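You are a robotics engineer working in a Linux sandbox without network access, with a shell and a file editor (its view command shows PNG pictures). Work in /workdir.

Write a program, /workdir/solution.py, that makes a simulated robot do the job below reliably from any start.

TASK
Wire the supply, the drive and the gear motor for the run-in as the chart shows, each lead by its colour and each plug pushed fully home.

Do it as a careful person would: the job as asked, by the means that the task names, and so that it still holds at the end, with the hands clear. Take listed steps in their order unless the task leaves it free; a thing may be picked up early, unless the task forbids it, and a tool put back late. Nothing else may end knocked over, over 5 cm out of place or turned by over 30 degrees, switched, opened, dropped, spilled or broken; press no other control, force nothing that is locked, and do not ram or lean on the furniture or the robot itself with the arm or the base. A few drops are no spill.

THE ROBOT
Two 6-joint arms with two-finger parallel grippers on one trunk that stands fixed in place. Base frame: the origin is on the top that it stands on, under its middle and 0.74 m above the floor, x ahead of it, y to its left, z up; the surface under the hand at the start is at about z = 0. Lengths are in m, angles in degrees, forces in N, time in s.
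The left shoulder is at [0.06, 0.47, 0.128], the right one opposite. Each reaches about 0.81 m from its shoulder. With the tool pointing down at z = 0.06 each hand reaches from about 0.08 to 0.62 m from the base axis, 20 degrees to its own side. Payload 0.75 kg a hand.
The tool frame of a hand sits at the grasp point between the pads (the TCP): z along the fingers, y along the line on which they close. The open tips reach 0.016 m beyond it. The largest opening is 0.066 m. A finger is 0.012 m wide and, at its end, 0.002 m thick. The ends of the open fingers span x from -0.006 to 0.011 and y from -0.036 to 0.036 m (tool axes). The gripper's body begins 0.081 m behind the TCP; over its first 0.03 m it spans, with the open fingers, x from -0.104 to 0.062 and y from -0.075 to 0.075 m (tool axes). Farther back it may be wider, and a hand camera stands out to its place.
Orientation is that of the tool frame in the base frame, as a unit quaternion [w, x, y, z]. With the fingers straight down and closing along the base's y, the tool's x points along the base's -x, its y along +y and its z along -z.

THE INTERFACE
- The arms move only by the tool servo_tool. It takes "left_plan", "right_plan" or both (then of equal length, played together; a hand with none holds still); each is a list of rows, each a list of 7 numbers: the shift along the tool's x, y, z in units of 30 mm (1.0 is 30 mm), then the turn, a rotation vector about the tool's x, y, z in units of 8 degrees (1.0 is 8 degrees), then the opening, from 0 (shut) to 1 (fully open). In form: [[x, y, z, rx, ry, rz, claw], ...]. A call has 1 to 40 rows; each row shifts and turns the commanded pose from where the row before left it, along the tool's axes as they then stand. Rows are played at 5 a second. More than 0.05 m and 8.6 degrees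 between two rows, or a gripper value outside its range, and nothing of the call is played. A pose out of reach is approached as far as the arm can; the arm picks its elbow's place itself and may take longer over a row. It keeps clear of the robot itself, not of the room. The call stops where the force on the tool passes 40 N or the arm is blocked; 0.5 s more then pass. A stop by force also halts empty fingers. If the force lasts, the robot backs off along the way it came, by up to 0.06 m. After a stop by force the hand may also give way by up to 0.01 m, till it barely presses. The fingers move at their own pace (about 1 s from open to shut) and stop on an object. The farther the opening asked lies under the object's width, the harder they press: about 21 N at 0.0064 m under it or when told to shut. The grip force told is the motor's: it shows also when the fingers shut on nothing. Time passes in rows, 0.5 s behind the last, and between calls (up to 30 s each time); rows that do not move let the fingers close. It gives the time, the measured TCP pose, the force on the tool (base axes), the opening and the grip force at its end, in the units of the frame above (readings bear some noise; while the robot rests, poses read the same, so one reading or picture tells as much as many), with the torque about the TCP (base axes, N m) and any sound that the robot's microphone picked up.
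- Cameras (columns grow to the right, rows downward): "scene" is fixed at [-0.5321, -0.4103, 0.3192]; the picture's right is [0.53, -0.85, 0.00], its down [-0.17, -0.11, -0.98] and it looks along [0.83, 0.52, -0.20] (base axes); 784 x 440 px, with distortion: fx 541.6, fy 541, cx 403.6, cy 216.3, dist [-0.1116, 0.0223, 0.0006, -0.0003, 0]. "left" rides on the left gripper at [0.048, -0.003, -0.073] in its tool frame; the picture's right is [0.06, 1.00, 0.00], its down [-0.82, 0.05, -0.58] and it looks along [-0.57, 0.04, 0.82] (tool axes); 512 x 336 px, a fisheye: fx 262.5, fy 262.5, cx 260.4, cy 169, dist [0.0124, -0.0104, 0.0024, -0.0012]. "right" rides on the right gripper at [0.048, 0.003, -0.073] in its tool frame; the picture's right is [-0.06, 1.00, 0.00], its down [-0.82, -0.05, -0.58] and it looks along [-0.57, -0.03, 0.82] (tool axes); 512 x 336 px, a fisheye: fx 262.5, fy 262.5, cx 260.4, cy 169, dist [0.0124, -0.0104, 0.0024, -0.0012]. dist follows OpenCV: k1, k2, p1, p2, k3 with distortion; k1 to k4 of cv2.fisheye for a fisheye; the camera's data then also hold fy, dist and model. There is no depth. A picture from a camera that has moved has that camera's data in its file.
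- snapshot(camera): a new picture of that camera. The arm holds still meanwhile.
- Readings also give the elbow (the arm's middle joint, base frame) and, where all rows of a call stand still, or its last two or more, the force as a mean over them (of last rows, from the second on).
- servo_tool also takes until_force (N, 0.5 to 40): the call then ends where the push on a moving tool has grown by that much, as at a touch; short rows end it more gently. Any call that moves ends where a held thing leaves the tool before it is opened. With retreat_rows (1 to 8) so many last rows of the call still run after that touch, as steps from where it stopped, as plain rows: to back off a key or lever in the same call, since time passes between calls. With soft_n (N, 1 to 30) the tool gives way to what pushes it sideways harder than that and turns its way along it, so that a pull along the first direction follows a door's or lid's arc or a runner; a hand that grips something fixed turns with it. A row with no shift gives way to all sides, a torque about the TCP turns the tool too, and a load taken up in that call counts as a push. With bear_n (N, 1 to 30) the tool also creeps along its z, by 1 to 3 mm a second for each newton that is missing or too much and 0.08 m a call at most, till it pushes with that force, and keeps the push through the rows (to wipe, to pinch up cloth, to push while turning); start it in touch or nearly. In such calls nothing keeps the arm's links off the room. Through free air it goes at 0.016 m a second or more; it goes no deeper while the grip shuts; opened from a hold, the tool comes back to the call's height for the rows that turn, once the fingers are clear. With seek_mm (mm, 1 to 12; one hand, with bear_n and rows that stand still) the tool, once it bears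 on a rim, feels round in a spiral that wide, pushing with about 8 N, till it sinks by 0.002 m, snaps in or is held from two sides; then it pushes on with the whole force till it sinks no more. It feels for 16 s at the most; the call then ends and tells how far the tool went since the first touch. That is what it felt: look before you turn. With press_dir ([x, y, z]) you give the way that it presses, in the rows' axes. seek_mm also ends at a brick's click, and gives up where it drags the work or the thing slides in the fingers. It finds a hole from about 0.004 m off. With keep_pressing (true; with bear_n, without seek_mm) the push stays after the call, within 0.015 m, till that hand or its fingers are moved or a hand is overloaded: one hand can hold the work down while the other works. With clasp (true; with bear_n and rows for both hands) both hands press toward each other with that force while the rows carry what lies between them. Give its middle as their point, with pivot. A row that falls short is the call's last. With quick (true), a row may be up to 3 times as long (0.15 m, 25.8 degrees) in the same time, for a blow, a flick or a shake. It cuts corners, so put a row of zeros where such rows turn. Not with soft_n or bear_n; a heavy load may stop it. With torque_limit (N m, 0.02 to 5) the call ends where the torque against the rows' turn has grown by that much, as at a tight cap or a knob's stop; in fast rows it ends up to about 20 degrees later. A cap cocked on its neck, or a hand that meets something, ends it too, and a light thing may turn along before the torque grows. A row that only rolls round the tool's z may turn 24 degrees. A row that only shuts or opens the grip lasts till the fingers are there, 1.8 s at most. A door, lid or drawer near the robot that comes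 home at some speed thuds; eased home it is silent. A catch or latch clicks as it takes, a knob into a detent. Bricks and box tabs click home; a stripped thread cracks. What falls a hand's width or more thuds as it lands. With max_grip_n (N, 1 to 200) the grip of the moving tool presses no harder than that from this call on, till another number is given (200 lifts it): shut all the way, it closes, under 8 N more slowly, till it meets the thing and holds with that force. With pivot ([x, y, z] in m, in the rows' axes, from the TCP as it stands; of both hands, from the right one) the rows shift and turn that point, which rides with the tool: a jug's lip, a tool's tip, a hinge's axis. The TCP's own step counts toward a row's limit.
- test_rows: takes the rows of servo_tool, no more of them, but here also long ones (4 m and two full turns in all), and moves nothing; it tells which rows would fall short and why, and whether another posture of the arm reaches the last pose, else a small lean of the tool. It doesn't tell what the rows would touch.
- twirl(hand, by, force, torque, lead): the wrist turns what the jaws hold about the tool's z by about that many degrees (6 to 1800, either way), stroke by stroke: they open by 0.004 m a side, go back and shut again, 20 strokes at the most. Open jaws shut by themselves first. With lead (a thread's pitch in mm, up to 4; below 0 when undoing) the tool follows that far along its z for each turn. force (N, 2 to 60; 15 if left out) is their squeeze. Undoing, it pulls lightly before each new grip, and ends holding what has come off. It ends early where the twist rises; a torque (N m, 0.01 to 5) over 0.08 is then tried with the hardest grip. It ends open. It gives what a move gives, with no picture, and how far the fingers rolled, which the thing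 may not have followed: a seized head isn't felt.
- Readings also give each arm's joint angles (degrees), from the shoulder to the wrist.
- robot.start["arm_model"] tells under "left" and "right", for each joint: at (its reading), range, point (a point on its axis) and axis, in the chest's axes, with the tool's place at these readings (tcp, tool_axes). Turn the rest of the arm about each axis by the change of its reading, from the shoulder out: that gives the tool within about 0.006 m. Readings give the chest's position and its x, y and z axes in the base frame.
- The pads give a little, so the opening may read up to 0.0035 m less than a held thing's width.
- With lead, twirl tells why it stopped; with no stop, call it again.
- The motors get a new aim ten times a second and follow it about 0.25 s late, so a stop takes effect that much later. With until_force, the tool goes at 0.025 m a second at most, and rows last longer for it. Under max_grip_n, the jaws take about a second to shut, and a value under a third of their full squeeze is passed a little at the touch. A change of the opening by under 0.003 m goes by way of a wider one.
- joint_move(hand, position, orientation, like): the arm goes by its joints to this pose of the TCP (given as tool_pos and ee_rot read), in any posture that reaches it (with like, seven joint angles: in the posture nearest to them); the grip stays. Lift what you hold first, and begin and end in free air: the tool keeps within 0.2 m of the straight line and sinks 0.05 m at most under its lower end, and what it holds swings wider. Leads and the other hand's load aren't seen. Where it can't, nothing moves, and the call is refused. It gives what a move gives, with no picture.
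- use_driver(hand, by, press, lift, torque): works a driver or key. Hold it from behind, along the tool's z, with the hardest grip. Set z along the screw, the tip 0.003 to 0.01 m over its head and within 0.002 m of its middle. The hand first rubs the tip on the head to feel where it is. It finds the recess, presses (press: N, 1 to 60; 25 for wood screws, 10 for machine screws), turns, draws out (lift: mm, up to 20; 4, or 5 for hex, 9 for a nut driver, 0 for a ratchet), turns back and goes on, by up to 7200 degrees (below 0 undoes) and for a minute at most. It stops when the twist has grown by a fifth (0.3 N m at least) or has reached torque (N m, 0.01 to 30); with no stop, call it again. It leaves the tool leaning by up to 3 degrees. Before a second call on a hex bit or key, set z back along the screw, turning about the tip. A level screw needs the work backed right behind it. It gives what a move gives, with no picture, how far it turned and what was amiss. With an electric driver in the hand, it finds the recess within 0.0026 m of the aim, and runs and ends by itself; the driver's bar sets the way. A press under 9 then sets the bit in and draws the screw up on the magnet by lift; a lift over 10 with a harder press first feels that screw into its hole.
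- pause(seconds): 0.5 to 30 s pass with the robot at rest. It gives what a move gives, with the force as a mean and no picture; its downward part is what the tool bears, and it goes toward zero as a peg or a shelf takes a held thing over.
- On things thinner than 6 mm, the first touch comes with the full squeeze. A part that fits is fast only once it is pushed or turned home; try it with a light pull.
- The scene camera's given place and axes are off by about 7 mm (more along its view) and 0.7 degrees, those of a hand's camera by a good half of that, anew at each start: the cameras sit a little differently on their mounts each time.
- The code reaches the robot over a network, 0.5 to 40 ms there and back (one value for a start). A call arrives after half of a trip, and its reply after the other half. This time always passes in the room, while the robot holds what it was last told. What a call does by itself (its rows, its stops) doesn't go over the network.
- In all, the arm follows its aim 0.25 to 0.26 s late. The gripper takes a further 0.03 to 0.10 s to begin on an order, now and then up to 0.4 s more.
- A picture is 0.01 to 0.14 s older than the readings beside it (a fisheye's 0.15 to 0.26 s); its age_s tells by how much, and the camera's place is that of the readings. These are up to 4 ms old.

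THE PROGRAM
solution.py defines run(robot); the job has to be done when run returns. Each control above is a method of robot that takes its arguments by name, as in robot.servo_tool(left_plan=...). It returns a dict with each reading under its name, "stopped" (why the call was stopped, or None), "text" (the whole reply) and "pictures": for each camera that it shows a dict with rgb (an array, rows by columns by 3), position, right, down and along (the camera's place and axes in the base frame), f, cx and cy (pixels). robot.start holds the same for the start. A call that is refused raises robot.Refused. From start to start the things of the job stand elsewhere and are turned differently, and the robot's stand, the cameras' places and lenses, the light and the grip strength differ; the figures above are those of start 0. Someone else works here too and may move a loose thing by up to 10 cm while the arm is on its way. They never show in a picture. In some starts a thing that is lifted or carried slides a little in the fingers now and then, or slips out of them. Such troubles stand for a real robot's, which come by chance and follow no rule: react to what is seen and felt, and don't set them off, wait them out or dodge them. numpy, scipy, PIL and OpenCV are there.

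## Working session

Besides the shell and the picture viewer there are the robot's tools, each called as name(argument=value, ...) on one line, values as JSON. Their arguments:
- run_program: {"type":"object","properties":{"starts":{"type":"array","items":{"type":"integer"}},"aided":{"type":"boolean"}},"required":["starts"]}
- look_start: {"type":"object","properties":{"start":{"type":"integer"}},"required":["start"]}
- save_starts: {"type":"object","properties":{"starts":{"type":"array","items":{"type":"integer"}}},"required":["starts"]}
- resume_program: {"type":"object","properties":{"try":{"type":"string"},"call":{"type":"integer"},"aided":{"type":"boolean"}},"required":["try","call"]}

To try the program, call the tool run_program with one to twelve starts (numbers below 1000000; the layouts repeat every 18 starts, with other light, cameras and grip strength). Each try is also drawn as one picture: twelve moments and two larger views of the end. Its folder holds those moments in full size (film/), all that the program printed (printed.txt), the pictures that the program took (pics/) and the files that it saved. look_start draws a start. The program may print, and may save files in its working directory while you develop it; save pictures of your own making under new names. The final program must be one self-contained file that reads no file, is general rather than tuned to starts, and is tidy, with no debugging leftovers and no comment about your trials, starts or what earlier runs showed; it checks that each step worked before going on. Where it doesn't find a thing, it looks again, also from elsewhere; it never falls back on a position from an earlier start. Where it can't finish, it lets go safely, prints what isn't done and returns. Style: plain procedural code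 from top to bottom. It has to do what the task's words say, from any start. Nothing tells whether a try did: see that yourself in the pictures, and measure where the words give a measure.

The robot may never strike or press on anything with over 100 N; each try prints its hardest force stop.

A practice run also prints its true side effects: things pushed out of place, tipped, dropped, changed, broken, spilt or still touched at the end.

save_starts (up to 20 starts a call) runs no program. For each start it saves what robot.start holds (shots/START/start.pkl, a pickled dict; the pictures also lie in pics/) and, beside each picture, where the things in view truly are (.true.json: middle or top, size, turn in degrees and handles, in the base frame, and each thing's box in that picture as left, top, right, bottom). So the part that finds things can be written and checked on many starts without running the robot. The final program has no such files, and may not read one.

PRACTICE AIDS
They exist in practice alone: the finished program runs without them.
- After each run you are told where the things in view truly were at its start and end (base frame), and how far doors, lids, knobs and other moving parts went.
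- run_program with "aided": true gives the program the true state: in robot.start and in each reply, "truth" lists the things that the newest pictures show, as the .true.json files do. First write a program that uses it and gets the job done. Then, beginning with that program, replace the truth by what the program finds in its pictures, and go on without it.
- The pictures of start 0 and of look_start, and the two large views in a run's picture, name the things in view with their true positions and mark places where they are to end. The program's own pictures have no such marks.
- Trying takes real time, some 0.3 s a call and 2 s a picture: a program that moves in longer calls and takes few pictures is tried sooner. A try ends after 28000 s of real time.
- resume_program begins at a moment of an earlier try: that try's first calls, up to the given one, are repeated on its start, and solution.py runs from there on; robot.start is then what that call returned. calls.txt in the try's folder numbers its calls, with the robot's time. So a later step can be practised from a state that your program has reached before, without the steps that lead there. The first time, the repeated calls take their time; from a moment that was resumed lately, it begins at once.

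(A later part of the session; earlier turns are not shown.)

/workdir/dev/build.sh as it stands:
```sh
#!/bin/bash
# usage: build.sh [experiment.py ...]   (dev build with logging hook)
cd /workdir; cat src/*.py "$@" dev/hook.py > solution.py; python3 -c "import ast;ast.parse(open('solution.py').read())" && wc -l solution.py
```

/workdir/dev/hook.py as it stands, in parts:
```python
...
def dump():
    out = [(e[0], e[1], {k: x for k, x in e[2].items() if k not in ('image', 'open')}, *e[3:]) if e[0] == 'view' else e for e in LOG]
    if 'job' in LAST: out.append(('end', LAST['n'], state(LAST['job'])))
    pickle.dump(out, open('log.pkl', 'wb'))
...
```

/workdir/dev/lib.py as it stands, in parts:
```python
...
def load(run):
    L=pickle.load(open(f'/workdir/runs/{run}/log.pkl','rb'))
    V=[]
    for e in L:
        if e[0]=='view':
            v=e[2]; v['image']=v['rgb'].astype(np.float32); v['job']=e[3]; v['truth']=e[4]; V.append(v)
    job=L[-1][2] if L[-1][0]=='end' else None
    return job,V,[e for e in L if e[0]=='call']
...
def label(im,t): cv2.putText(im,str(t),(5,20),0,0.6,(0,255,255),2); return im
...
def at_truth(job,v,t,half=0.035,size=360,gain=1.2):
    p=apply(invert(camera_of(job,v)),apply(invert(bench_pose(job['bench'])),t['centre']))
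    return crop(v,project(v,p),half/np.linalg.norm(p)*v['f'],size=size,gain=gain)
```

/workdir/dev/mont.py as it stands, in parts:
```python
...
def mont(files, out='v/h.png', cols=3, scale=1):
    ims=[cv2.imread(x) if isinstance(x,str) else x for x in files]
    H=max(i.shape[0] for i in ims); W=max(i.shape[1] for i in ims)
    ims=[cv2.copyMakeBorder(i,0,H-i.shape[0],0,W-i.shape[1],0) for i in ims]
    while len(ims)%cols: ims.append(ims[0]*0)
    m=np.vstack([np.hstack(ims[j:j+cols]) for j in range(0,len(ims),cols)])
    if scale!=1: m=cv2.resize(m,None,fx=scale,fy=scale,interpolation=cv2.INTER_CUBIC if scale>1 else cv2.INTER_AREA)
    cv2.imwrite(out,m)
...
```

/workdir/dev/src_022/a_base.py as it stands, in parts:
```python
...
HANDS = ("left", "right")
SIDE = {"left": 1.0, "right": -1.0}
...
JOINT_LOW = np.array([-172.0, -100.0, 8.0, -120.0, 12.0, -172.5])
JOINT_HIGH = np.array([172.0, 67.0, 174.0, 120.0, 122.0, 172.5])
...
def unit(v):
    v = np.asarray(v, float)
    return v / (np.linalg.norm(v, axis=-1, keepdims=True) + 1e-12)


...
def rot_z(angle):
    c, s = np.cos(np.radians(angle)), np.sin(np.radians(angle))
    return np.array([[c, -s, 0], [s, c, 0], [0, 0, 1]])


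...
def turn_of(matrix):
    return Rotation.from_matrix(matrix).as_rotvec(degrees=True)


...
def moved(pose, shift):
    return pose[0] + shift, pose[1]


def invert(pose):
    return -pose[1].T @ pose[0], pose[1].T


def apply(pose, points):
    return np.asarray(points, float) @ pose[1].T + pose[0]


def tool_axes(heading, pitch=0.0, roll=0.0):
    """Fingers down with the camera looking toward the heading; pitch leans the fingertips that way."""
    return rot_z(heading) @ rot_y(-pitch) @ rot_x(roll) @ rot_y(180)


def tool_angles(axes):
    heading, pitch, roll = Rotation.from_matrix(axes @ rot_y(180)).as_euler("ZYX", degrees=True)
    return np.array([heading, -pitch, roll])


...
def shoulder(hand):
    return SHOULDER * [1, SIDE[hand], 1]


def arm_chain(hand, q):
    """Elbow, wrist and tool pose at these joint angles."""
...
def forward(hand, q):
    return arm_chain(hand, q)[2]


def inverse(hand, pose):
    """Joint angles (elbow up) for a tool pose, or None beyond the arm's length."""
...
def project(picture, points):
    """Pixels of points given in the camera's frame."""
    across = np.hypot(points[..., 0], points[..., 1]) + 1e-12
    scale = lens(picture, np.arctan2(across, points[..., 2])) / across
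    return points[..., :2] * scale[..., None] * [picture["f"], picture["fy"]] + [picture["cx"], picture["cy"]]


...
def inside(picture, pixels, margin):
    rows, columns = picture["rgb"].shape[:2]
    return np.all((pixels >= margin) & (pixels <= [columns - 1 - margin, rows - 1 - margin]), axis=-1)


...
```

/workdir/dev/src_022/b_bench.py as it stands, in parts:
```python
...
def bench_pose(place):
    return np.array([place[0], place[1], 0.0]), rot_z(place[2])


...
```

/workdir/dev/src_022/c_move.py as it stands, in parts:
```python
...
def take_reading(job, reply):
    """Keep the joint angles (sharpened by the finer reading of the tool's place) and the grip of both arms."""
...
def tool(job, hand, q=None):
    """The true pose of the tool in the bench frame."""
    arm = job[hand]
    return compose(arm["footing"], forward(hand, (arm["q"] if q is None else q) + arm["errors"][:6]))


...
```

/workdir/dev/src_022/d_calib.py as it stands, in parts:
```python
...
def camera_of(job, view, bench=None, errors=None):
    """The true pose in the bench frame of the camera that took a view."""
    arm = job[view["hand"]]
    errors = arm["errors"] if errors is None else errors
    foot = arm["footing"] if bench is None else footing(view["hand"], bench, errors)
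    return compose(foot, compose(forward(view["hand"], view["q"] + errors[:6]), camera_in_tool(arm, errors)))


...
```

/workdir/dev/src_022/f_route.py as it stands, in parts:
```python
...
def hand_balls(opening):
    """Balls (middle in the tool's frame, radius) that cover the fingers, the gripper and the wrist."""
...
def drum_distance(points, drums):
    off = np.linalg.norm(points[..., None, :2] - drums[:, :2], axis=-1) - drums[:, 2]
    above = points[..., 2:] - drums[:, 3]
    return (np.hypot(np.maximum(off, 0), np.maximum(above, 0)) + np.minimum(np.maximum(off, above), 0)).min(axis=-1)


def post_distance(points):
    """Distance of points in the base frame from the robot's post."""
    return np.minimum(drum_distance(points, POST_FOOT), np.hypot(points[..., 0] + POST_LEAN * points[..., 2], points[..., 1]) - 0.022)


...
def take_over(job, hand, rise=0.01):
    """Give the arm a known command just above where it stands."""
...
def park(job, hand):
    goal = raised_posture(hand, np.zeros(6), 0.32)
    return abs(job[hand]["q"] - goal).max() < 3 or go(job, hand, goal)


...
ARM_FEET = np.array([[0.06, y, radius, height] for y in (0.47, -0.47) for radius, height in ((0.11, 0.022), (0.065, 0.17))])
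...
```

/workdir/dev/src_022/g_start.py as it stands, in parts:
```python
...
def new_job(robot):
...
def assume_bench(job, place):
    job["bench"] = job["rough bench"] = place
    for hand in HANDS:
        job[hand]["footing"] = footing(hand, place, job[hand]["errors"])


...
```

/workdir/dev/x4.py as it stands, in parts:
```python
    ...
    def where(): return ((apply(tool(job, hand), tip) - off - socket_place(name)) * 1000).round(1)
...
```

```bash
cd /workdir; export OMP_NUM_THREADS=1; cat /tmp/v.py; cat > /tmp/g.py <<'E'
import sys; sys.path.insert(0,'/workdir/dev')
from lib import *
ims=[]
for run in sys.argv[1].split(','):
    job,V,C=load(run)
    for v in V:
        if v['n'] in eval(sys.argv[2]) or True:
            j=v['job']; cam=camera_of(j,v)
            for t in v['truth'] or []:
                if t['name']=='green plug':
                    p=apply(invert(bench_pose(j['bench'])),t['centre'])
                    if np.linalg.norm(p-cam[0])<0.125 and p[2]<0.02 and inside(v,project(v,apply(invert(cam),p)),20):
                        im,_=at_truth(j,v,t,half=0.03,size=200,gain=1.3); ims.append(label(im,'%s %d'%(run[-2:],v['n'])))
mont(ims,7)
print(len(ims),t)
E
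timeout 300 python3 /tmp/g.py 022_start4,022_start15,022_start2,022_start1 "[]"; cat dev/mont.py
```

```text
import sys; sys.path.insert(0,'/workdir/dev')
from lib import *
job,V,C=load(sys.argv[1])
ns=eval(sys.argv[2]); cols=int(sys.argv[3]) if len(sys.argv)>3 else 3
print([v['n'] for v in V])
ims=[label(np.clip(v['rgb'][...,::-1]*1.25,0,255).astype(np.uint8).copy(),'%d %s'%(v['n'],v['hand'])) for v in V if v['n'] in ns]
mont(ims,cols=cols)
import cv2,numpy as np,glob,sys
def mont(files, out='v/h.png', cols=3, scale=1):
    ims=[cv2.imread(x) if isinstance(x,str) else x for x in files]
    H=max(i.shape[0] for i in ims); W=max(i.shape[1] for i in ims)
    ims=[cv2.copyMakeBorder(i,0,H-i.shape[0],0,W-i.shape[1],0) for i in ims]
    while len(ims)%cols: ims.append(ims[0]*0)
    m=np.vstack([np.hstack(ims[j:j+cols]) for j in range(0,len(ims),cols)])
    if scale!=1: m=cv2.resize(m,None,fx=scale,fy=scale,interpolation=cv2.INTER_CUBIC if scale>1 else cv2.INTER_AREA)
    cv2.imwrite(out,m)
if __name__=='__main__':
    f=[x for x in sorted(glob.glob(sys.argv[1]+'/pics/*.png')) if '/000_' not in x]
    if len(sys.argv)>2: f=eval('f['+sys.argv[2]+']')
    print([x.split('/')[-1] for x in f]); mont(f, cols=int(sys.argv[3]) if len(sys.argv)>3 else 3)Traceback (most recent call last):
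  File "/tmp/g.py", line 14, in <module>
    mont(ims,7)
    ~~~~^^^^^^^
  File "/workdir/dev/mont.py", line 9, in mont
    cv2.imwrite(out,m)
    ~~~~~~~~~~~^^^^^^^
cv2.error: OpenCV(4.12.0) :-1: error: (-5:Bad argument) in function 'imwrite'
> Overload resolution failed:
>  - Expected 'filename' to be a str or path-like object
>  - Expected 'filename' to be a str or path-like object
```

```bash
cd /workdir; export OMP_NUM_THREADS=1; sed -i 's/mont(ims,7)/mont(ims,cols=7)/' /tmp/g.py; timeout 300 python3 /tmp/g.py 022_start4,022_start15,022_start2,022_start1 "[]"
```

```text
20 {'name': 'wiring chart', 'centre': [0.491, -0.075, 0.142], 'size': [0.42, 0.165, 0.284], 'yaw': -107.0, 'tilt': 0, 'foot_top_z': [0.0, 0.284]}
```

View /workdir/v/h.png

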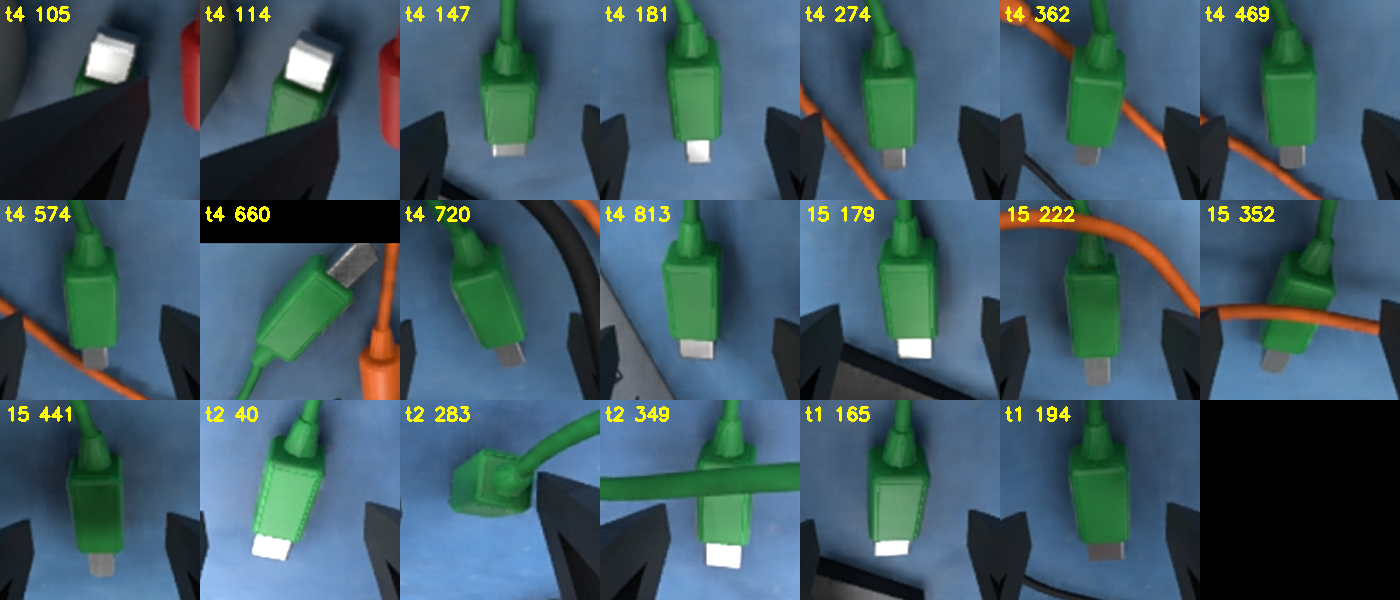

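```bash
cd /workdir; export OMP_NUM_THREADS=1; cat > /tmp/c.py <<'E'
import sys; sys.path.insert(0,'/workdir/dev')
from lib import *
job,V,C=load(sys.argv[1]); a,b=int(sys.argv[2]),int(sys.argv[3])
for c in C:
    if a<=c[1]<=b:
        h='left' if 'left_plan' in c[3] or c[3].get('hand')=='left' else 'right'
        take_reading(job,c[4]); p=tool(job,h)
        print(c[1],c[2],h,len(c[3].get(h+'_plan',[])),p[0],tool_angles(p[1]).round(0),'q',job[h]['q'].round(0),'open',job[h]['opening'],job[h]['force'],c[4]['stopped'] or '',c[4].get('heard',''))
E
python3 /tmp/c.py 022_start2 42 52; echo; python3 /tmp/c.py 022_start15 181 191; echo;  python3 /tmp/c.py 022_start15 240 249; echo; python3 /tmp/c.py 022_start2 286 311; sed -n '/^\[287\]/,/^\[311\]/p' runs/022_start2/printed.txt
```

```text
42 servo_tool right 3 [-0.206 -0.085  0.02 ] [-78.  19.  -5.] q [ 96.  21. 107.   0.  69. 168.] open 0.0361 [-0.5  2.7 15. ]  
43 servo_tool right 5 [-0.2   -0.084  0.019] [-78.  19.  -4.] q [ 96.  21. 107.  -1.  69. 167.] open 0.0148 [ 3.84  4.47 10.85]  
44 servo_tool right 11 [-0.199 -0.06   0.084] [-78.  19.  -4.] q [ 95.  18.  96.  -1.  82. 168.] open 0.0147 [ 0.7 -0.2 -4.7]  
45 servo_tool right 19 [-0.069 -0.287  0.251] [-45.  19.  -0.] q [ 75. -34. 118. -20. 102. 110.] open 0.0147 [-0.34  1.56 -4.36]  
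46 servo_tool right 3 [-0.069 -0.287  0.251] [-45.  19.  -0.] q [ 74. -34. 118. -19. 102. 110.] open 0.0147 [ 1.3 -1.3 -3. ]  
47 servo_tool right 8 [-0.079 -0.276  0.293] [-44.  19.  -1.] q [ 78. -31. 108. -20. 110. 112.] open 0.0147 [-1.8 -4.4 -5. ]  
48 servo_tool right 15 [-0.11  -0.221  0.077] [-88.  19.  -5.] q [ 76.  -7. 131.  -3.  73. 159.] open 0.0147 [-0.07  0.81  3.48]  
49 servo_tool right 10 [-0.115 -0.24   0.022] [-89.  19.  -5.] q [ 75.  -2. 140.  -3.  59. 159.] open 0.0147 [0.7 0.4 2.8]  
50 servo_tool right 3 [-0.115 -0.24   0.022] [-88.  19.  -5.] q [ 76.  -2. 140.  -3.  59. 159.] open 0.0147 [-0.4  3.9 -2.1]  
51 servo_tool right 4 [-0.115 -0.241  0.022] [-88.  19.  -5.] q [ 75.  -2. 140.  -3.  59. 159.] open 0.0397 [ 0.35  2.62 -2.27]  
52 servo_tool right 11 [-0.109 -0.218  0.086] [-88.  18.  -5.] q [ 75.  -8. 130.  -3.  74. 158.] open 0.0397 [-0.7 -0.9 -5.5]  

181 servo_tool right 3 [-0.095 -0.288  0.02 ] [-100.   19.   -5.] q [ 59.  -8. 147.  -3.  62. 161.] open 0.0309 [0.7 2.1 4. ]  
182 servo_tool right 5 [-0.095 -0.288  0.019] [-99.  19.  -6.] q [ 59.  -8. 147.  -3.  62. 161.] open 0.0152 [1.05 2.54 6.74]  
183 servo_tool right 11 [-0.084 -0.267  0.086] [-99.  19.  -5.] q [ 59. -14. 136.  -3.  78. 160.] open 0.0152 [ 0.5 -1.9 -5.3]  
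184 servo_tool right 12 [-0.132 -0.289  0.252] [-45.  19.  -0.] q [ 90. -36. 119. -15. 111. 132.] open 0.0152 [ 0.3   0.71 -3.33]  
185 servo_tool right 3 [-0.132 -0.289  0.252] [-45.  19.  -0.] q [ 90. -36. 119. -15. 111. 132.] open 0.0152 [0.1 1.9 1.7]  
186 servo_tool right 8 [-0.142 -0.279  0.294] [-45.  19.  -0.] q [ 94. -33. 109. -15. 118. 134.] open 0.0152 [ 0.6 -3.6 -5.5]  
187 servo_tool right 15 [-0.124 -0.249  0.077] [-58.  19.  -5.] q [ 82. -14. 139. -10.  75. 144.] open 0.0152 [-0.29  0.9   3.26]  
188 servo_tool right 10 [-0.12  -0.269  0.02 ] [-58.  19.  -5.] q [ 80.  -8. 147. -11.  61. 145.] open 0.0152 [-1.3  0.7  3. ]  
189 servo_tool right 3 [-0.12  -0.268  0.02 ] [-58.  19.  -5.] q [ 80.  -8. 147. -11.  61. 145.] open 0.0151 [-0.6 -1.1 -0.5]  
190 servo_tool right 4 [-0.12  -0.268  0.02 ] [-58.  19.  -6.] q [ 80.  -8. 147. -11.  61. 145.] open 0.0349 [-0.79 -1.39 -0.6 ]  
191 servo_tool right 11 [-0.126 -0.244  0.086] [-58.  19.  -5.] q [ 82. -15. 137.  -9.  77. 144.] open 0.0349 [ 0.6 -1.  -4.4]  

240 servo_tool left 3 [-0.081  0.208  0.019] [58. 19. -0.] q [ 80.  18. 111. -14.  68. 148.] open 0.0306 [-0.4 -1.   3.4]  
241 servo_tool left 5 [-0.08   0.208  0.019] [58. 19. -0.] q [ 80.  18. 111. -14.  68. 148.] open 0.0141 [-0.81  0.05  4.09]  
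242 servo_tool left 11 [-0.092  0.188  0.085] [58. 19. -0.] q [ 82.  14. 103. -12.  80. 147.] open 0.0 [-0.2  1.7 -4.5]  
243 servo_tool left 13 [-0.092  0.188  0.088] [58. 18. -1.] q [ 83.  13. 102. -12.  81. 147.] open 0.0 [ 0.2 -0.1  1.5] stopped in row 1 (left hand): the held thing left the tool; the commanded pose is now the measured one 
244 servo_tool left 13 [-0.13   0.2    0.278] [45. 19. -0.] q [ 90.   3.  79. -14. 112. 133.] open 0.0 [ 0.08  6.81 -4.77]  
245 servo_tool left 14 [-0.057  0.2    0.09 ] [ 0. 19.  0.] q [ 80.   3. 117. -22.  61.  94.] open 0.0 [-0.36 -1.28  2.92]  
246 servo_tool left 3 [-0.056  0.2    0.09 ] [ 0. 19.  0.] q [ 80.   3. 117. -22.  61.  94.] open 0.0 [ 0.5 -1.  -1.3]  
247 servo_tool left 3 [-0.055  0.2    0.09 ] [ 0. 19.  0.] q [ 80.   3. 117. -22.  61.  94.] open 0.0 [ 1.2 -1.2 -1.3]  
248 servo_tool left 4 [-0.055  0.201  0.09 ] [-0. 19.  0.] q [ 80.   3. 117. -22.  62.  94.] open 0.031 [-0.18 -0.01 -1.21]  
249 servo_tool left 8 [-0.07   0.199  0.136] [-0. 19. -0.] q [ 83.  -2. 112. -21.  70.  92.] open 0.031 [ 0.6 -0.5 -4. ]  

286 servo_tool right 5 [-0.118 -0.26   0.019] [-47.  27.  -0.] q [ 95.  -4. 146. -22.  58. 148.] open 0.015 [-2.28 -1.23 11.26]  
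287 servo_tool right 12 [-0.141 -0.235  0.084] [-47.  27.   0.] q [100. -10. 135. -18.  75. 147.] open 0.015 [ 0.7  0.6 -4.7]  
288 servo_tool right 16 [-0.071 -0.386  0.274] [-45.  27.  -0.] q [ 74. -50. 123. -30. 114. 102.] open 0.0149 [ 0.13  1.38 -4.03]  
289 servo_tool right 14 [-0.055 -0.272  0.09 ] [-0. 27. -0.] q [ 84. -34. 152. -33.  60.  92.] open 0.0149 [-0.53 -1.12  3.84]  
290 servo_tool right 6 [-0.057 -0.27   0.059] [ 0. 27. -0.] q [ 84. -29. 156. -36.  51.  98.] open 0.0149 [-0.4 -1.   4. ]  
292 servo_tool right 5 [-0.032 -0.267  0.058] [ 1. 27. -6.] q [ 76. -22. 152. -37.  51.  92.] open 0.0149 [-2.2 -3.6  0.8]  
293 servo_tool right 3 [-0.029 -0.266  0.059] [ 1. 27. -6.] q [ 75. -22. 152. -37.  51.  91.] open 0.0149 [ 0.4 -2.6 -0.3]  
294 servo_tool right 3 [-0.026 -0.268  0.059] [ 1. 26. -6.] q [ 74. -22. 152. -37.  51.  90.] open 0.0149 [ 0.1  6.1 -0.8]  
295 servo_tool right 3 [-0.027 -0.268  0.058] [ 1. 26. -6.] q [ 75. -22. 152. -37.  51.  90.] open 0.0149 [0.3 0.6 2.5]  
296 servo_tool right 3 [-0.026 -0.268  0.059] [ 1. 26. -6.] q [ 74. -22. 152. -37.  50.  90.] open 0.0149 [-0.1  2.9 -4.6]  
297 servo_tool right 3 [-0.026 -0.268  0.058] [ 1. 27. -6.] q [ 74. -22. 152. -37.  50.  91.] open 0.0149 [-0.3 -2.1  2.8]  
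298 servo_tool right 3 [-0.021 -0.266  0.06 ] [ 1. 27. -6.] q [ 73. -22. 151. -38.  50.  89.] open 0.0149 [-2.  -3.3 -1.1]  
299 servo_tool right 3 [-0.02  -0.267  0.058] [ 2. 26. -6.] q [ 72. -21. 151. -38.  49.  88.] open 0.0149 [-10.5   0.2  10.1]  
300 servo_tool right 3 [-0.02  -0.267  0.058] [ 1. 26. -6.] q [ 71. -21. 151. -37.  49.  87.] open 0.0149 [-17.   -5.9   8.2]  
301 servo_tool right 4 [-0.02  -0.267  0.057] [ 2. 26. -6.] q [ 71. -21. 151. -37.  48.  87.] open 0.0149 [-26.    0.6  17.2]  
303 servo_tool right 7 [-0.052 -0.267  0.057] [ 1. 27. -6.] q [ 83. -23. 153. -36.  54.  97.] open 0.0149 [ 2.4  6.5 -2.7]  
305 servo_tool right 3 [-0.056 -0.267  0.058] [ 1. 26. -6.] q [ 84. -23. 153. -35.  54.  98.] open 0.0149 [ 0.   4.4 -2.3]  
306 servo_tool right 8 [-0.076 -0.263  0.1  ] [ 1. 26. -6.] q [ 91. -29. 147. -31.  67.  96.] open 0.0149 [ 1.1  1.4 -6.3]  
307 servo_tool right 8 [-0.126 -0.225  0.072] [-30.  27.   0.] q [101. -11. 139. -24.  68. 135.] open 0.0149 [ 1.31 -5.5  -0.78]  
308 servo_tool right 10 [-0.101 -0.239  0.02 ] [-30.  27.  -0.] q [ 95.  -4. 146. -29.  55. 137.] open 0.0149 [0.1 0.3 3.4]  
309 servo_tool right 3 [-0.101 -0.239  0.02 ] [-30.  27.  -1.] q [ 95.  -4. 146. -29.  55. 137.] open 0.0149 [-0.1 -2.5 -1.3]  
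310 servo_tool right 4 [-0.101 -0.239  0.02 ] [-30.  28.  -0.] q [ 95.  -4. 146. -29.  55. 137.] open 0.0347 [ 0.35 -0.88  0.43]  
311 servo_tool right 12 [-0.13  -0.22   0.085] [-30.  28.  -0.] q [102. -11. 136. -24.  72. 135.] open 0.0347 [ 1.2  0.2 -4.5]  
[287] pull to [-0.07  -0.389  0.265] 45 end [-0.1533 -0.0941] -> [-0.1145 -0.2324] 106
checkpoint 289
[291]    held 0.32 [  5.7   0.2 -15.2] [ 1.7 26.5  6. ]
[291]    held 0.37 [ 3.6 -0.1 -9.2] [1.9 9.9 3.3]
[291]    held 0.1 [  4.8   0.  -11.2] [2.1 4.8 5.6]
[291]    tip [-32.6   0.1   0. ] off [-0.2 -0.  -0.3]
[298]    push 2 [2.8 1.9 1.4] [-2.  -3.3 -1.1] [0. 0. 0.]
[299]    push 5 [ 4.3  0.8 -0.9] [-10.5   0.2  10.1] [ 0.  -1.2 -0.9]
[300]    push 9 [ 4.5  0.8 -1.2] [-17.   -5.9   8.2] [ 0.  -1.7 -0.4]
[301]    push 12 [ 4.1  0.7 -2. ] [-26.    0.6  17.2] [ 0.  -2.2  0.2]
[302]    held 0.12 [  3.1   1.7 -12.8] [ 4.  25.6 17.8]
[302]    held 0.23 [  4.   -0.1 -12.5] [ 1.5 20.2  6.8]
[302]    held 0.0 [  5.7   0.2 -15.2] [ 1.7 26.5  6. ]
[302]    tip [1.2 0.7 0.7] off [-0.  0.  0.]
[304]    held 0.33 [  3.   -0.2 -11.8] [ 0.8 25.7  1.4]
[304]    held 0.13 [ 1.7  0.3 -5.9] [2.1 0.4 2.1]
[304]    held 0.07 [  1.7   0.5 -11.3] [ 1.6 24.8 -0.7]
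[304]    tip [-31.2   0.4   0.6] off [-0.4  0.2 -0.2]
[304]    lost, or no room to push
checkpoint 311
[311] == LEAD green 6 [1, 0, 1, 2] {'green': -0.4}
```

```bash
cd /workdir; export OMP_NUM_THREADS=1; cat > /tmp/v2.py <<'E'
import sys; sys.path.insert(0,'/workdir/dev')
from lib import *
ims=[]
for spec in sys.argv[1:]:
    run,ns=spec.split(':'); job,V,C=load(run); ns=eval('[%s]'%ns)
    for n in ns:
        v=min(V,key=lambda v:abs(v['n']-n))
        ims.append(label(np.clip(v['rgb'][...,::-1]*1.25,0,255).astype(np.uint8).copy(),'%s %d %s'%(run[4:],v['n'],v['hand'])))
mont(ims,cols=3)
E
python3 /tmp/v2.py 022_start2:281,283,291 022_start15:255,265,308,352,437,441
```

```text
(no output)
```

View /workdir/v/h.png

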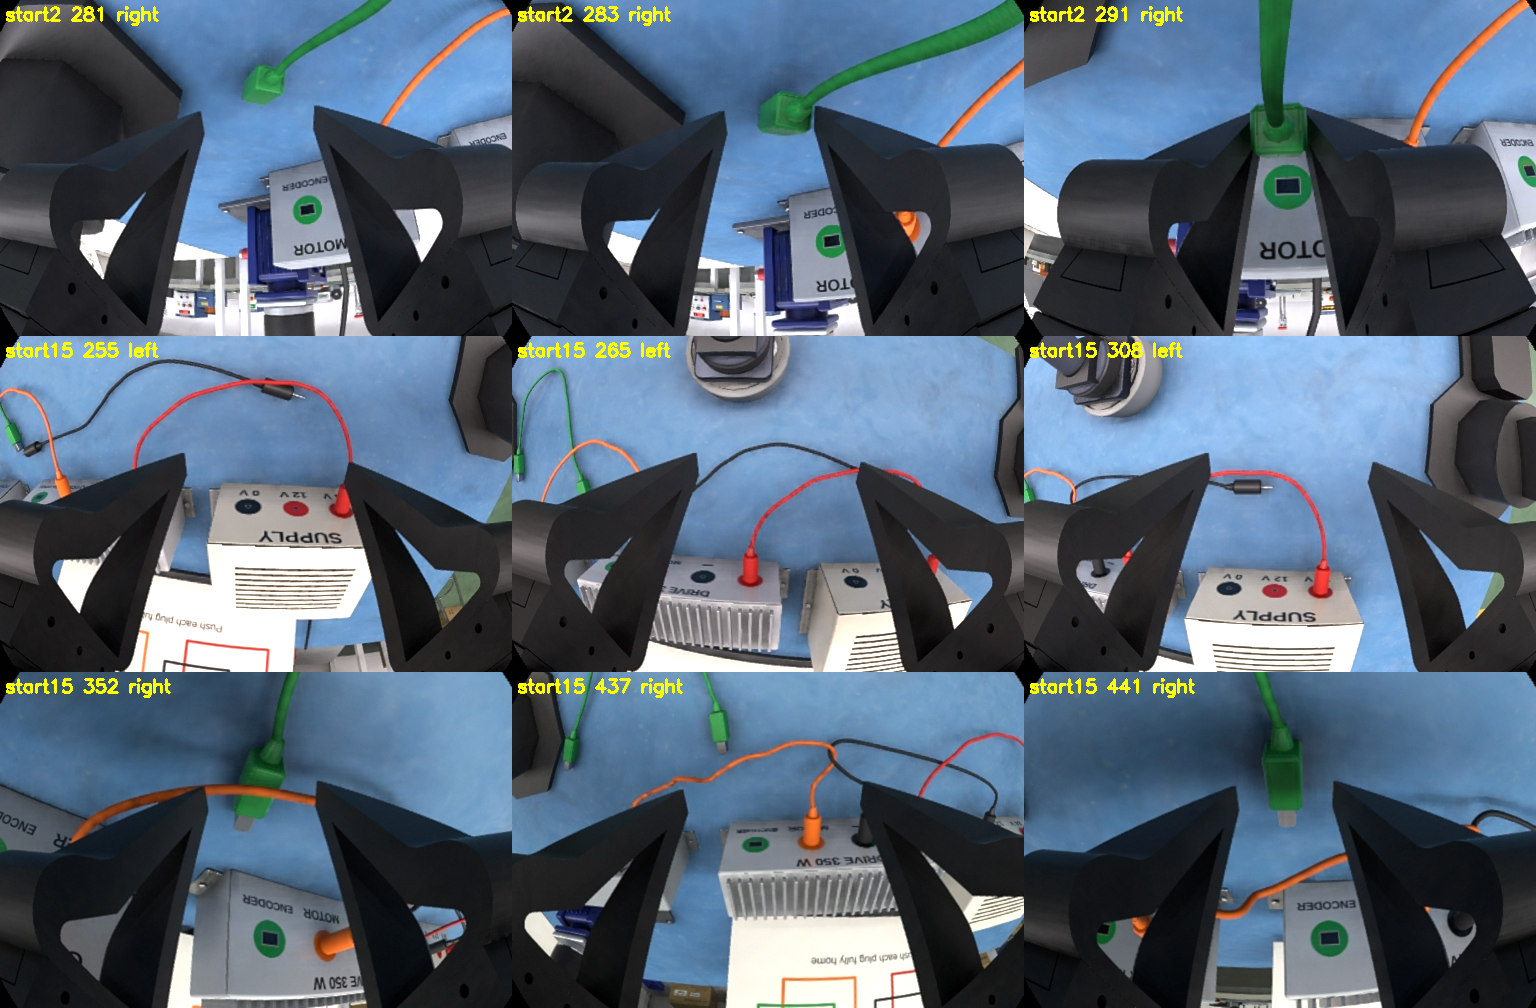

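```bash
cd /workdir; export OMP_NUM_THREADS=1; cat > dev/x6.py <<'E'


def run(robot):
    import pickle
    job = new_job(robot)
    assume_bench(job, np.array([0.235, 0.0, 0.0]))
    rng = np.random.default_rng(0)
    out = []
    for hand in HANDS:
        take_over(job, hand)
    for hand in HANDS:
        park(job, hand)
    def row(a, b, claw):
        return [*(a[1].T @ (b[0] - a[0]) / 0.03), *(turn_of(a[1].T @ b[1]) / 8), claw]
    for k in range(520):
        hand = HANDS[k % 2]; s = SIDE[hand]
        for _ in range(200):
            kind = 'post' if k % 4 < 2 else 'foot'
            axes = tool_axes(rng.uniform(-130, 130), rng.uniform(-10, 35), rng.uniform(-22, 22))
            z = rng.choice([0.018, 0.018, 0.018, 0.04, 0.08, 0.15, 0.25])
            if kind == 'post':
                c = np.array([0, 0, z]); a = s * rng.uniform(-50, 110); r0, r1 = 0.15, 0.045
            else:
                c = np.array([0.06, s * 0.47, z]); a = -s * rng.uniform(20, 120); r0, r1 = 0.215, 0.11
            d = rot_z(a)[:, 0]
            poses = [(c + d * r, axes) for r in np.linspace(r0, r1, 36)]
            qs = [inverse(hand, p) for p in poses[:26:5]]
            if all(q is not None and np.all(q > JOINT_LOW) and np.all(q < JOINT_HIGH) for q in qs) and np.ptp(qs, axis=0).max() < 60:
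                break
        opening = rng.choice([0.02, 0.035, 0.066])
        start = forward(hand, job[hand]['aim'])
        m1 = forward(hand, np.r_[qs[0][0] * 0.6, job[hand]['aim'][1:5], qs[0][5] / 2])
        m2 = forward(hand, np.r_[qs[0][0] * 0.8, job[hand]['aim'][1:5], qs[0][5]])
        m3 = moved(poses[0], [0, 0, 0.08])
        chain = [start, m1, m2, m3] + poses
        rows = [row(a, b, opening / 0.066) for a, b in zip(chain, chain[1:])]
        try:
            r = robot.test_rows(**{hand + '_plan': np.array(rows).tolist()})
        except robot.Refused as e:
            print('refused', e); continue
        if k < 5: print(kind, r['text'][:700])
        out.append((hand, kind, opening, poses, r['text']))
    pickle.dump(out, open('rows.pkl', 'wb'))
E
dev/build.sh dev/x6.py
```

```text
1805 solution.py
```

run_program(starts=[0], aided=true)

```text
start 0: the program ran to its end; ended at 24 s after 524 calls; force stops 0; side effects: none; picture: runs/023_start0/film.png
truly, at the start (base frame, m): red lead middle [0.143, 0.141, 0.003]; red plug middle [0.181, 0.318, 0.008], turned -11.0 degrees; red plug middle [0.112, -0.037, 0.008], turned 176.0 degrees; black lead middle [0.174, 0.03, 0.003]; black plug middle [0.19, 0.207, 0.008], turned -12.0 degrees; black plug middle [0.183, -0.149, 0.008], turned -175.0 degrees; orange lead middle [0.082, -0.028, 0.007]; orange plug middle [0.082, 0.145, 0.008], turned -176.0 degrees; orange plug middle [0.027, -0.196, 0.008], turned 172.0 degrees; green lead middle [0.073, -0.065, 0.003]; green plug middle [0.046, 0.112, 0.008], turned 8.0 degrees; green plug middle [0.097, -0.241, 0.008], turned -178.0 degrees; wiring chart middle [0.516, -0.015, 0.142], turned -109.0 degrees
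truly, at the end (base frame, m): red lead middle [0.143, 0.141, 0.003]; red plug middle [0.181, 0.318, 0.008], turned -11.0 degrees; red plug middle [0.112, -0.037, 0.008], turned 176.0 degrees; black lead middle [0.174, 0.03, 0.003]; black plug middle [0.19, 0.207, 0.008], turned -12.0 degrees; black plug middle [0.183, -0.149, 0.008], turned -175.0 degrees; orange lead middle [0.082, -0.028, 0.007]; orange plug middle [0.082, 0.145, 0.008], turned -176.0 degrees; orange plug middle [0.027, -0.196, 0.008], turned 172.0 degrees; green lead middle [0.073, -0.065, 0.003]; green plug middle [0.046, 0.112, 0.008], turned 8.0 degrees; green plug middle [0.097, -0.241, 0.008], turned -178.0 degrees
 is in reach', '')]
   !! call 287 None [('every row is in reach', '')]
   !! call 288 None [('every row is in reach', '')]
   !! call 290 None [('every row is in reach', '')]
   !! call 291 None [('every row is in reach', '')]
   !! call 294 None [('every row is in reach', '')]
   !! call 295 None [('every row is in reach', '')]
   !! call 299 None [('every row is in reach', '')]
   !! call 300 None [('every row is in reach', '')]
   !! call 306 None [('every row is in reach', '')]
   !! call 307 None [('every row is in reach', '')]
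   !! call 320 None [('every row is in reach', '')]
   !! call 332 None [('every row is in reach', '')]
   !! call 334 None [('every row is in reach', '')]
   !! call 335 None [('every row is in reach', '')]
   !! call 353 None [('every row is in reach', '')]
   !! call 357 None [('every row is in reach', '')]
   !! call 358 None [('every row is in reach', '')]
   !! call 372 None [('every row is in reach', '')]
   !! call 373 None [('every row is in reach', '')]
   !! call 377 None [('every row is in reach', '')]
   !! call 379 None [('every row is in reach', '')]
   !! call 381 None [('every row is in reach', '')]
   !! call 391 None [('every row is in reach', '')]
   !! call 394 None [('every row is in reach', '')]
   !! call 411 None [('every row is in reach', '')]
   !! call 424 None [('every row is in reach', '')]
   !! call 425 None [('every row is in reach', '')]
   !! call 426 None [('every row is in reach', '')]
   !! call 437 None [('every row is in reach', '')]
   !! call 445 None [('every row is in reach', '')]
   !! call 457 None [('every row is in reach', '')]
   !! call 460 None [('every row is in reach', '')]
   !! call 463 None [('every row is in reach', '')]
   !! call 482 None [('every row is in reach', '')]
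   !! call 483 None [('every row is in reach', '')]
   !! call 488 None [('every row is in reach', '')]
   !! call 491 None [('every row is in reach', '')]
   !! call 492 None [('every row is in reach', '')]
   !! call 496 None [('every row is in reach', '')]
   !! call 498 None [('every row is in reach', '')]
   !! call 500 None [('every row is in reach', '')]
   !! call 502 None [('every row is in reach', '')]
   !! call 509 None [('every row is in reach', '')]
   !! call 511 None [('every row is in reach', '')]
   !! call 516 None [('every row is in reach', '')]
   !! call 519 None [('every row is in reach', '')]
   !! call 524 None [('every row is in reach', '')]
cpu 8 s, robot time 14.3, calls 524
```

```bash
cd /workdir; python3 - <<'E'
import pickle,collections,re
D=pickle.load(open('runs/023_start0/rows.pkl','rb'))
for d in D[:8]: print(d[0],d[1],d[2],d[4][:520].replace('\n',' | '),'\n')
print(collections.Counter(re.sub(r'[\d.]+','N',m) for d in D for m in re.findall(r'row \d+: ([^;)]*)',d[4])))
E
```

```text
left post 0.02 left hand would fall short: row 25, 26, 27, 28, 29, 30, 31, 32, 33, 34, 35, 36, 37, 38, 39 (row 25: the arm would meet the robot's body; short by 0.003 m and 0.0 degrees; no clear posture reaches the last pose from here) 

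right post 0.035 right hand would fall short: row 25, 26, 27, 28, 29, 30, 31, 32, 33, 34, 35, 36, 37, 38, 39 (row 25: the arm would meet the robot's body; short by 0.004 m and 0.0 degrees; no clear posture reaches the last pose from here; it does with the tool turned by [26.0, -12.0, -10.0] degrees about the base axes) 

left foot 0.02 left hand would fall short: row 22, 23, 24, 25, 26, 27, 28, 29, 30, 31, 32, 33, 34, 35, 36, 37, 38, 39 (row 22: the arm would meet the robot's body; short by 0.003 m and 0.0 degrees; no clear posture reaches the last pose from here) 

right foot 0.02 right hand would fall short: row 33, 34, 35, 36, 37, 38, 39 (row 33: the arm would meet the robot's body; short by 0.004 m and 0.0 degrees; no clear posture reaches the last pose from here) 

left post 0.035 left hand would fall short: row 10, 11, 12, 13, 14, 15, 16, 17, 18, 19, 20, 21, 22, 23, 24, 25, 26, 27, 28, 29, 30, 31, 32, 33, 34, 35, 36, 37, 38, 39 (row 10: the arm would meet the robot's body; short by 0.004 m and 0.0 degrees; no clear posture reaches the last pose from here) 

right post 0.066 right hand would fall short: row 17, 18, 19, 20, 21, 22, 23, 24, 25, 26, 27, 28, 29, 30, 31, 32, 33, 34, 35, 36, 37, 38, 39 (row 17: the arm would meet the robot's body; short by 0.004 m and 0.0 degrees; no clear posture reaches the last pose from here) 

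left foot 0.066 left hand would fall short: row 25, 26, 27, 28, 29, 30, 31, 32, 33, 34, 35, 36, 37, 38, 39 (row 25: the arm would meet the robot's body; short by 0.005 m and 0.0 degrees; no clear posture reaches the last pose from here) 

right foot 0.066 right hand would fall short: row 11, 12, 13, 14, 15, 16, 17, 18, 19, 20, 21, 22, 23, 24, 25, 26, 27, 28, 29, 30, 31, 32, 33, 34, 35, 36, 37, 38, 39 (row 11: the arm would meet the robot's body; short by 0.005 m and 0.0 degrees; no clear posture reaches the last pose from here) 

Counter({"the arm would meet the robot's body": 397, 'joint N at its end (N is at the shoulder': 15, 'the arm is stretched': 4})
```

```bash
cd /workdir; export OMP_NUM_THREADS=1; cat > dev/selfcol.py <<'E'
import sys,re; sys.path.insert(0,'/workdir/dev')
from lib import *
D=pickle.load(open('/workdir/runs/023_start0/rows.pkl','rb'))
S=[]
for hand,kind,op,poses,text in D:
    m=re.search(r'\(row (\d+): ([^;]*); short by ([\d.]+)',text)
    if m is None:
        S.append((hand,kind,op,poses[-1],False)); continue
    k=int(m.group(1))-4
    if 'body' not in m.group(2) or k<1: continue
    d=unit(poses[0][0]-poses[-1][0]); p=moved(poses[k],d*float(m.group(3)))
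    if inverse(hand,p) is not None: S.append((hand,kind,op,p,True))
def balls(hand,p,op):
    q=inverse(hand,p); elbow,wrist,pose=arm_chain(hand,q); b=hand_balls(op)
    links=np.vstack([np.linspace(wrist,elbow,6)[1:],np.linspace(elbow,shoulder(hand),5)[1:4]])
    return np.vstack([apply(pose,b[:,:3]),links]),np.r_[b[:,3],[0.033]*8]
if __name__=='__main__':
  for kind in ('post','foot'):
    for op in (0.02,0.035,0.066):
      for low in (True,False):
        r=[]
        for hand,k,o,p,hit in S:
            if k==kind and o==op and hit and (p[0][2]<0.03)==low:
                P,R=balls(hand,p,o)
                d=post_distance(P)-R if kind=='post' else drum_distance(P[:-8],ARM_FEET)-R[:-8]
                r.append((d.min(),d.argmin()))
        r=np.array(r); print(kind,op,'low' if low else 'high',len(r),np.percentile(r[:,0],[0,10,50,90,100])*1000,dict(zip(*[a.tolist() for a in np.unique(r[:,1].astype(int),return_counts=True)])))
E
python3 dev/selfcol.py
```

```text
post 0.02 low 36 [-20.811 -12.431   4.557  19.734  22.1  ] {0: 3, 2: 1, 4: 4, 6: 1, 8: 1, 9: 2, 10: 2, 12: 2, 15: 5, 16: 4, 18: 1, 19: 9, 21: 1}
post 0.02 high 24 [-20.852  -9.191  11.258  19.498  22.24 ] {0: 2, 2: 1, 4: 1, 6: 1, 8: 1, 9: 2, 12: 3, 15: 4, 16: 2, 18: 3, 19: 3, 21: 1}
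post 0.035 low 34 [-23.871 -15.539   5.5    15.129  22.499] {0: 1, 3: 1, 4: 2, 9: 1, 10: 4, 12: 6, 15: 5, 18: 3, 19: 10, 21: 1}
post 0.035 high 46 [-14.326  -4.429   9.021  16.879  23.554] {0: 1, 2: 4, 3: 1, 8: 4, 9: 1, 10: 4, 12: 6, 15: 7, 16: 5, 18: 1, 19: 11, 21: 1}
post 0.066 low 37 [-22.255 -14.457  -0.526   7.672  18.722] {0: 1, 3: 4, 4: 5, 6: 1, 9: 4, 10: 3, 12: 1, 15: 3, 16: 2, 18: 3, 19: 9, 21: 1}
post 0.066 high 29 [-13.751  -5.081   2.522  13.755  28.774] {1: 1, 2: 2, 3: 2, 5: 1, 7: 1, 8: 4, 10: 1, 12: 4, 15: 3, 16: 2, 18: 3, 19: 5}
foot 0.02 low 43 [-21.539  15.052  34.318  44.846  46.767] {2: 3, 3: 7, 4: 4, 6: 2, 8: 1, 9: 2, 10: 3, 12: 2, 15: 4, 16: 5, 18: 6, 19: 2, 21: 2}
foot 0.02 high 25 [-40.273 -22.11    8.399  40.225  52.229] {6: 1, 7: 2, 8: 1, 12: 8, 15: 2, 16: 5, 18: 5, 19: 1}
foot 0.035 low 39 [-21.079  -5.561  26.104  41.246  44.499] {0: 2, 2: 3, 3: 4, 4: 2, 6: 2, 8: 2, 9: 4, 10: 4, 12: 1, 15: 3, 16: 6, 18: 2, 19: 3, 21: 1}
foot 0.035 high 30 [-29.385 -15.788  15.449  38.938  53.727] {1: 2, 7: 2, 12: 6, 15: 4, 16: 9, 18: 4, 19: 3}
foot 0.066 low 26 [-16.196  -0.109  19.476  29.501  32.871] {0: 1, 2: 3, 4: 4, 6: 2, 8: 4, 9: 3, 10: 3, 15: 1, 16: 1, 19: 3, 21: 1}
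foot 0.066 high 25 [-38.542  -7.663  15.111  35.179  42.145] {1: 1, 2: 1, 7: 2, 12: 6, 15: 5, 16: 3, 18: 3, 19: 4}
```

```bash
cd /workdir; export OMP_NUM_THREADS=1; cat > /tmp/f.py <<'E'
import sys; sys.path.insert(0,'/workdir/dev')
from selfcol import *
from scipy.optimize import least_squares as LS
pos=np.array([s[3][0] for s in S]); ax=np.array([s[3][1] for s in S]); op=np.array([s[2] for s in S]); hit=np.array([s[4] for s in S]); post=np.array([s[1]=='post' for s in S])
def model(x,full=False):
    F=x[:12].reshape(3,4); B=x[12:32].reshape(5,4); k=x[32]; o=x[33:]
    bs=[]
    for s in (1,-1):
        for f in F: bs.append(np.c_[0*op+f[0],s*(f[1]+k*op/2),0*op+f[2],0*op+f[3]])
        for f in B: bs.append(np.tile([f[0],s*f[1],f[2],f[3]],(len(op),1)))
    bs=np.stack(bs,1); P=np.einsum('nij,nbj->nbi',ax,bs[...,:3])+pos[:,None]
    dp=np.minimum(drum_distance(P,np.array([[o[0],0,o[1],o[2]],[o[3],0,o[4],o[5]]])),np.hypot(P[...,0]+o[6]*P[...,2]+o[14],P[...,1])-0.022)
    Q=P.copy(); Q[...,1]=abs(Q[...,1])
    df=drum_distance(Q,np.array([[o[7],0.47,o[8],o[9]],[o[10],0.47,o[11],o[12]]]))
    d=(np.where(post[:,None],dp,df)-bs[...,3])
    return d if full else d.min(1)
x0=np.r_[0,.005,.005,.012, 0,.01,-.015,.02, 0,.012,-.04,.025, 0,.05,-.1,.035, -.07,0,-.11,.04, .048,0,-.085,.035, 0,0,-.145,.05, 0,0,-.2,.05, 1.0, 0,.053,.04,-.005,.04,.085,.27, .06,.13,.022,.06,.065,.17,0,0]
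sp=np.r_[[0.02]*32,0.5,[0.02]*6,0.2,[0.03]*8]
def res(x):
    d=model(x); return np.r_[np.where(hit,d,np.minimum(d,0))/0.003,(x-x0)/sp]
best=None; rng=np.random.default_rng(0)
for t in range(6):
    r=LS(res,x0+(t>0)*rng.normal(size=len(x0))*sp*0.3,loss='soft_l1',x_scale=sp,max_nfev=60)
    if best is None or r.cost<best.cost: best=r
x=best.x; d=model(x)
print(best.cost); print(x[:32].reshape(-1,4),x[32],x[33:])
for nm,m in (('post',post),('foot',~post)):
    for low in (True,False): print(nm,low,np.percentile(d[m&hit&((pos[:,2]<0.03)==low)],[0,2,10,50,90,98,100])*1000)
print(np.percentile(d[~hit],[0,5,20])*1000)
E
timeout 500 python3 /tmp/f.py
```

```text
373.40053053097694
[[ 0.005  0.027  0.013 -0.002]
 [-0.003  0.032 -0.029  0.027]
 [ 0.017  0.018 -0.012  0.011]
 [-0.001  0.045 -0.077  0.029]
 [-0.069  0.    -0.063  0.013]
 [ 0.054  0.021 -0.07  -0.007]
 [ 0.     0.002 -0.116  0.046]
 [ 0.058  0.    -0.118  0.006]] 0.08243374077736891 [ 0.003  0.068  0.015 -0.     0.045  0.078  0.317  0.063  0.156  0.013  0.066  0.097  0.115  0.    -0.03 ]
post True [-11.028  -8.618  -4.91   -0.025   4.104   6.616  13.26 ]
post False [-12.259  -5.147  -3.737   0.943   7.519  22.491  27.799]
foot True [-39.987 -25.433  -8.593  -0.032   3.65    5.929   7.285]
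foot False [-20.864 -15.293  -7.75    0.905   8.512  16.983  23.337]
[-13.043  -4.575   8.51 ]
```

```bash
cd /workdir; export OMP_NUM_THREADS=1; cat > /tmp/f.py <<'E'
import sys; sys.path.insert(0,'/workdir/dev')
from selfcol import *
from scipy.optimize import least_squares as LS
pos=np.array([s[3][0] for s in S]); ax=np.array([s[3][1] for s in S]); hit=np.array([s[4] for s in S]); post=np.array([s[1]=='post' for s in S])
for OP in (0.05,0.066):
  B=hand_balls(OP); P=np.einsum('nij,bj->nbi',ax,B[:,:3])+pos[:,None]; Q=P.copy(); Q[...,1]=abs(Q[...,1])
  def model(o):
    dp=np.minimum(drum_distance(P,np.array([[o[0],0,o[1],o[2]],[o[3],0,o[4],o[5]]])),np.hypot(P[...,0]+o[6]*P[...,2]+o[14],P[...,1])-o[13])
    df=drum_distance(Q,np.array([[o[7],0.47,o[8],o[9]],[o[10],0.47,o[11],o[12]]]))
    return (np.where(post[:,None],dp,df)-B[:,3]).min(1)
  x0=np.r_[0,.053,.04,-.005,.04,.085,.27, .06,.13,.022,.06,.065,.17,0.022,0]; sp=np.r_[[0.02]*6,0.2,[0.03]*8]
  def res(x):
    d=model(x); return np.r_[np.where(hit,d,np.minimum(d,0))/0.004,(x-x0)/sp]
  best=None; rng=np.random.default_rng(0)
  for t in range(10):
    r=LS(res,x0+(t>0)*rng.normal(size=len(x0))*sp*0.5,loss='soft_l1',x_scale=sp,max_nfev=60)
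    if best is None or r.cost<best.cost: best=r
  x=best.x; d=model(x)
  print(OP,best.cost,x)
  for nm,m in (('post',post),('foot',~post)):
    for low in (True,False): print(nm,low,np.percentile(d[m&hit&((pos[:,2]<0.03)==low)],[0,2,10,50,90,98,100])*1000)
  print(np.percentile(d[~hit],[0,5,20])*1000)
E
timeout 500 python3 /tmp/f.py
```

```text
0.05 287.4017183530018 [ 0.001  0.057  0.063 -0.002  0.028  0.083  0.315  0.068  0.143  0.008  0.064  0.112  0.089  0.018 -0.027]
post True [-26.562 -21.672 -11.166  -0.457   4.915   7.89   10.331]
post False [-14.969  -9.516  -5.954   0.931   8.108  11.001  20.344]
foot True [-16.851 -16.046 -10.149  -1.287   3.38    7.247  10.183]
foot False [-17.64  -12.558  -5.387   2.998   7.957  14.136  42.861]
[-18.758  -2.327  16.917]
0.066 259.0841358160294 [ 0.001  0.054  0.058 -0.004  0.031  0.083  0.316  0.07   0.135  0.011  0.062  0.11   0.088  0.018 -0.027]
post True [-21.248 -16.826  -8.448  -0.409   4.981   8.276  10.592]
post False [-15.082  -9.21   -5.819   1.044   8.176  11.374  20.287]
foot True [-14.111 -13.037  -8.937  -0.724   5.601   9.309  11.67 ]
foot False [-15.511 -10.311  -5.317   2.088   7.477  14.596  43.507]
[-10.124  -0.071  16.913]
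```

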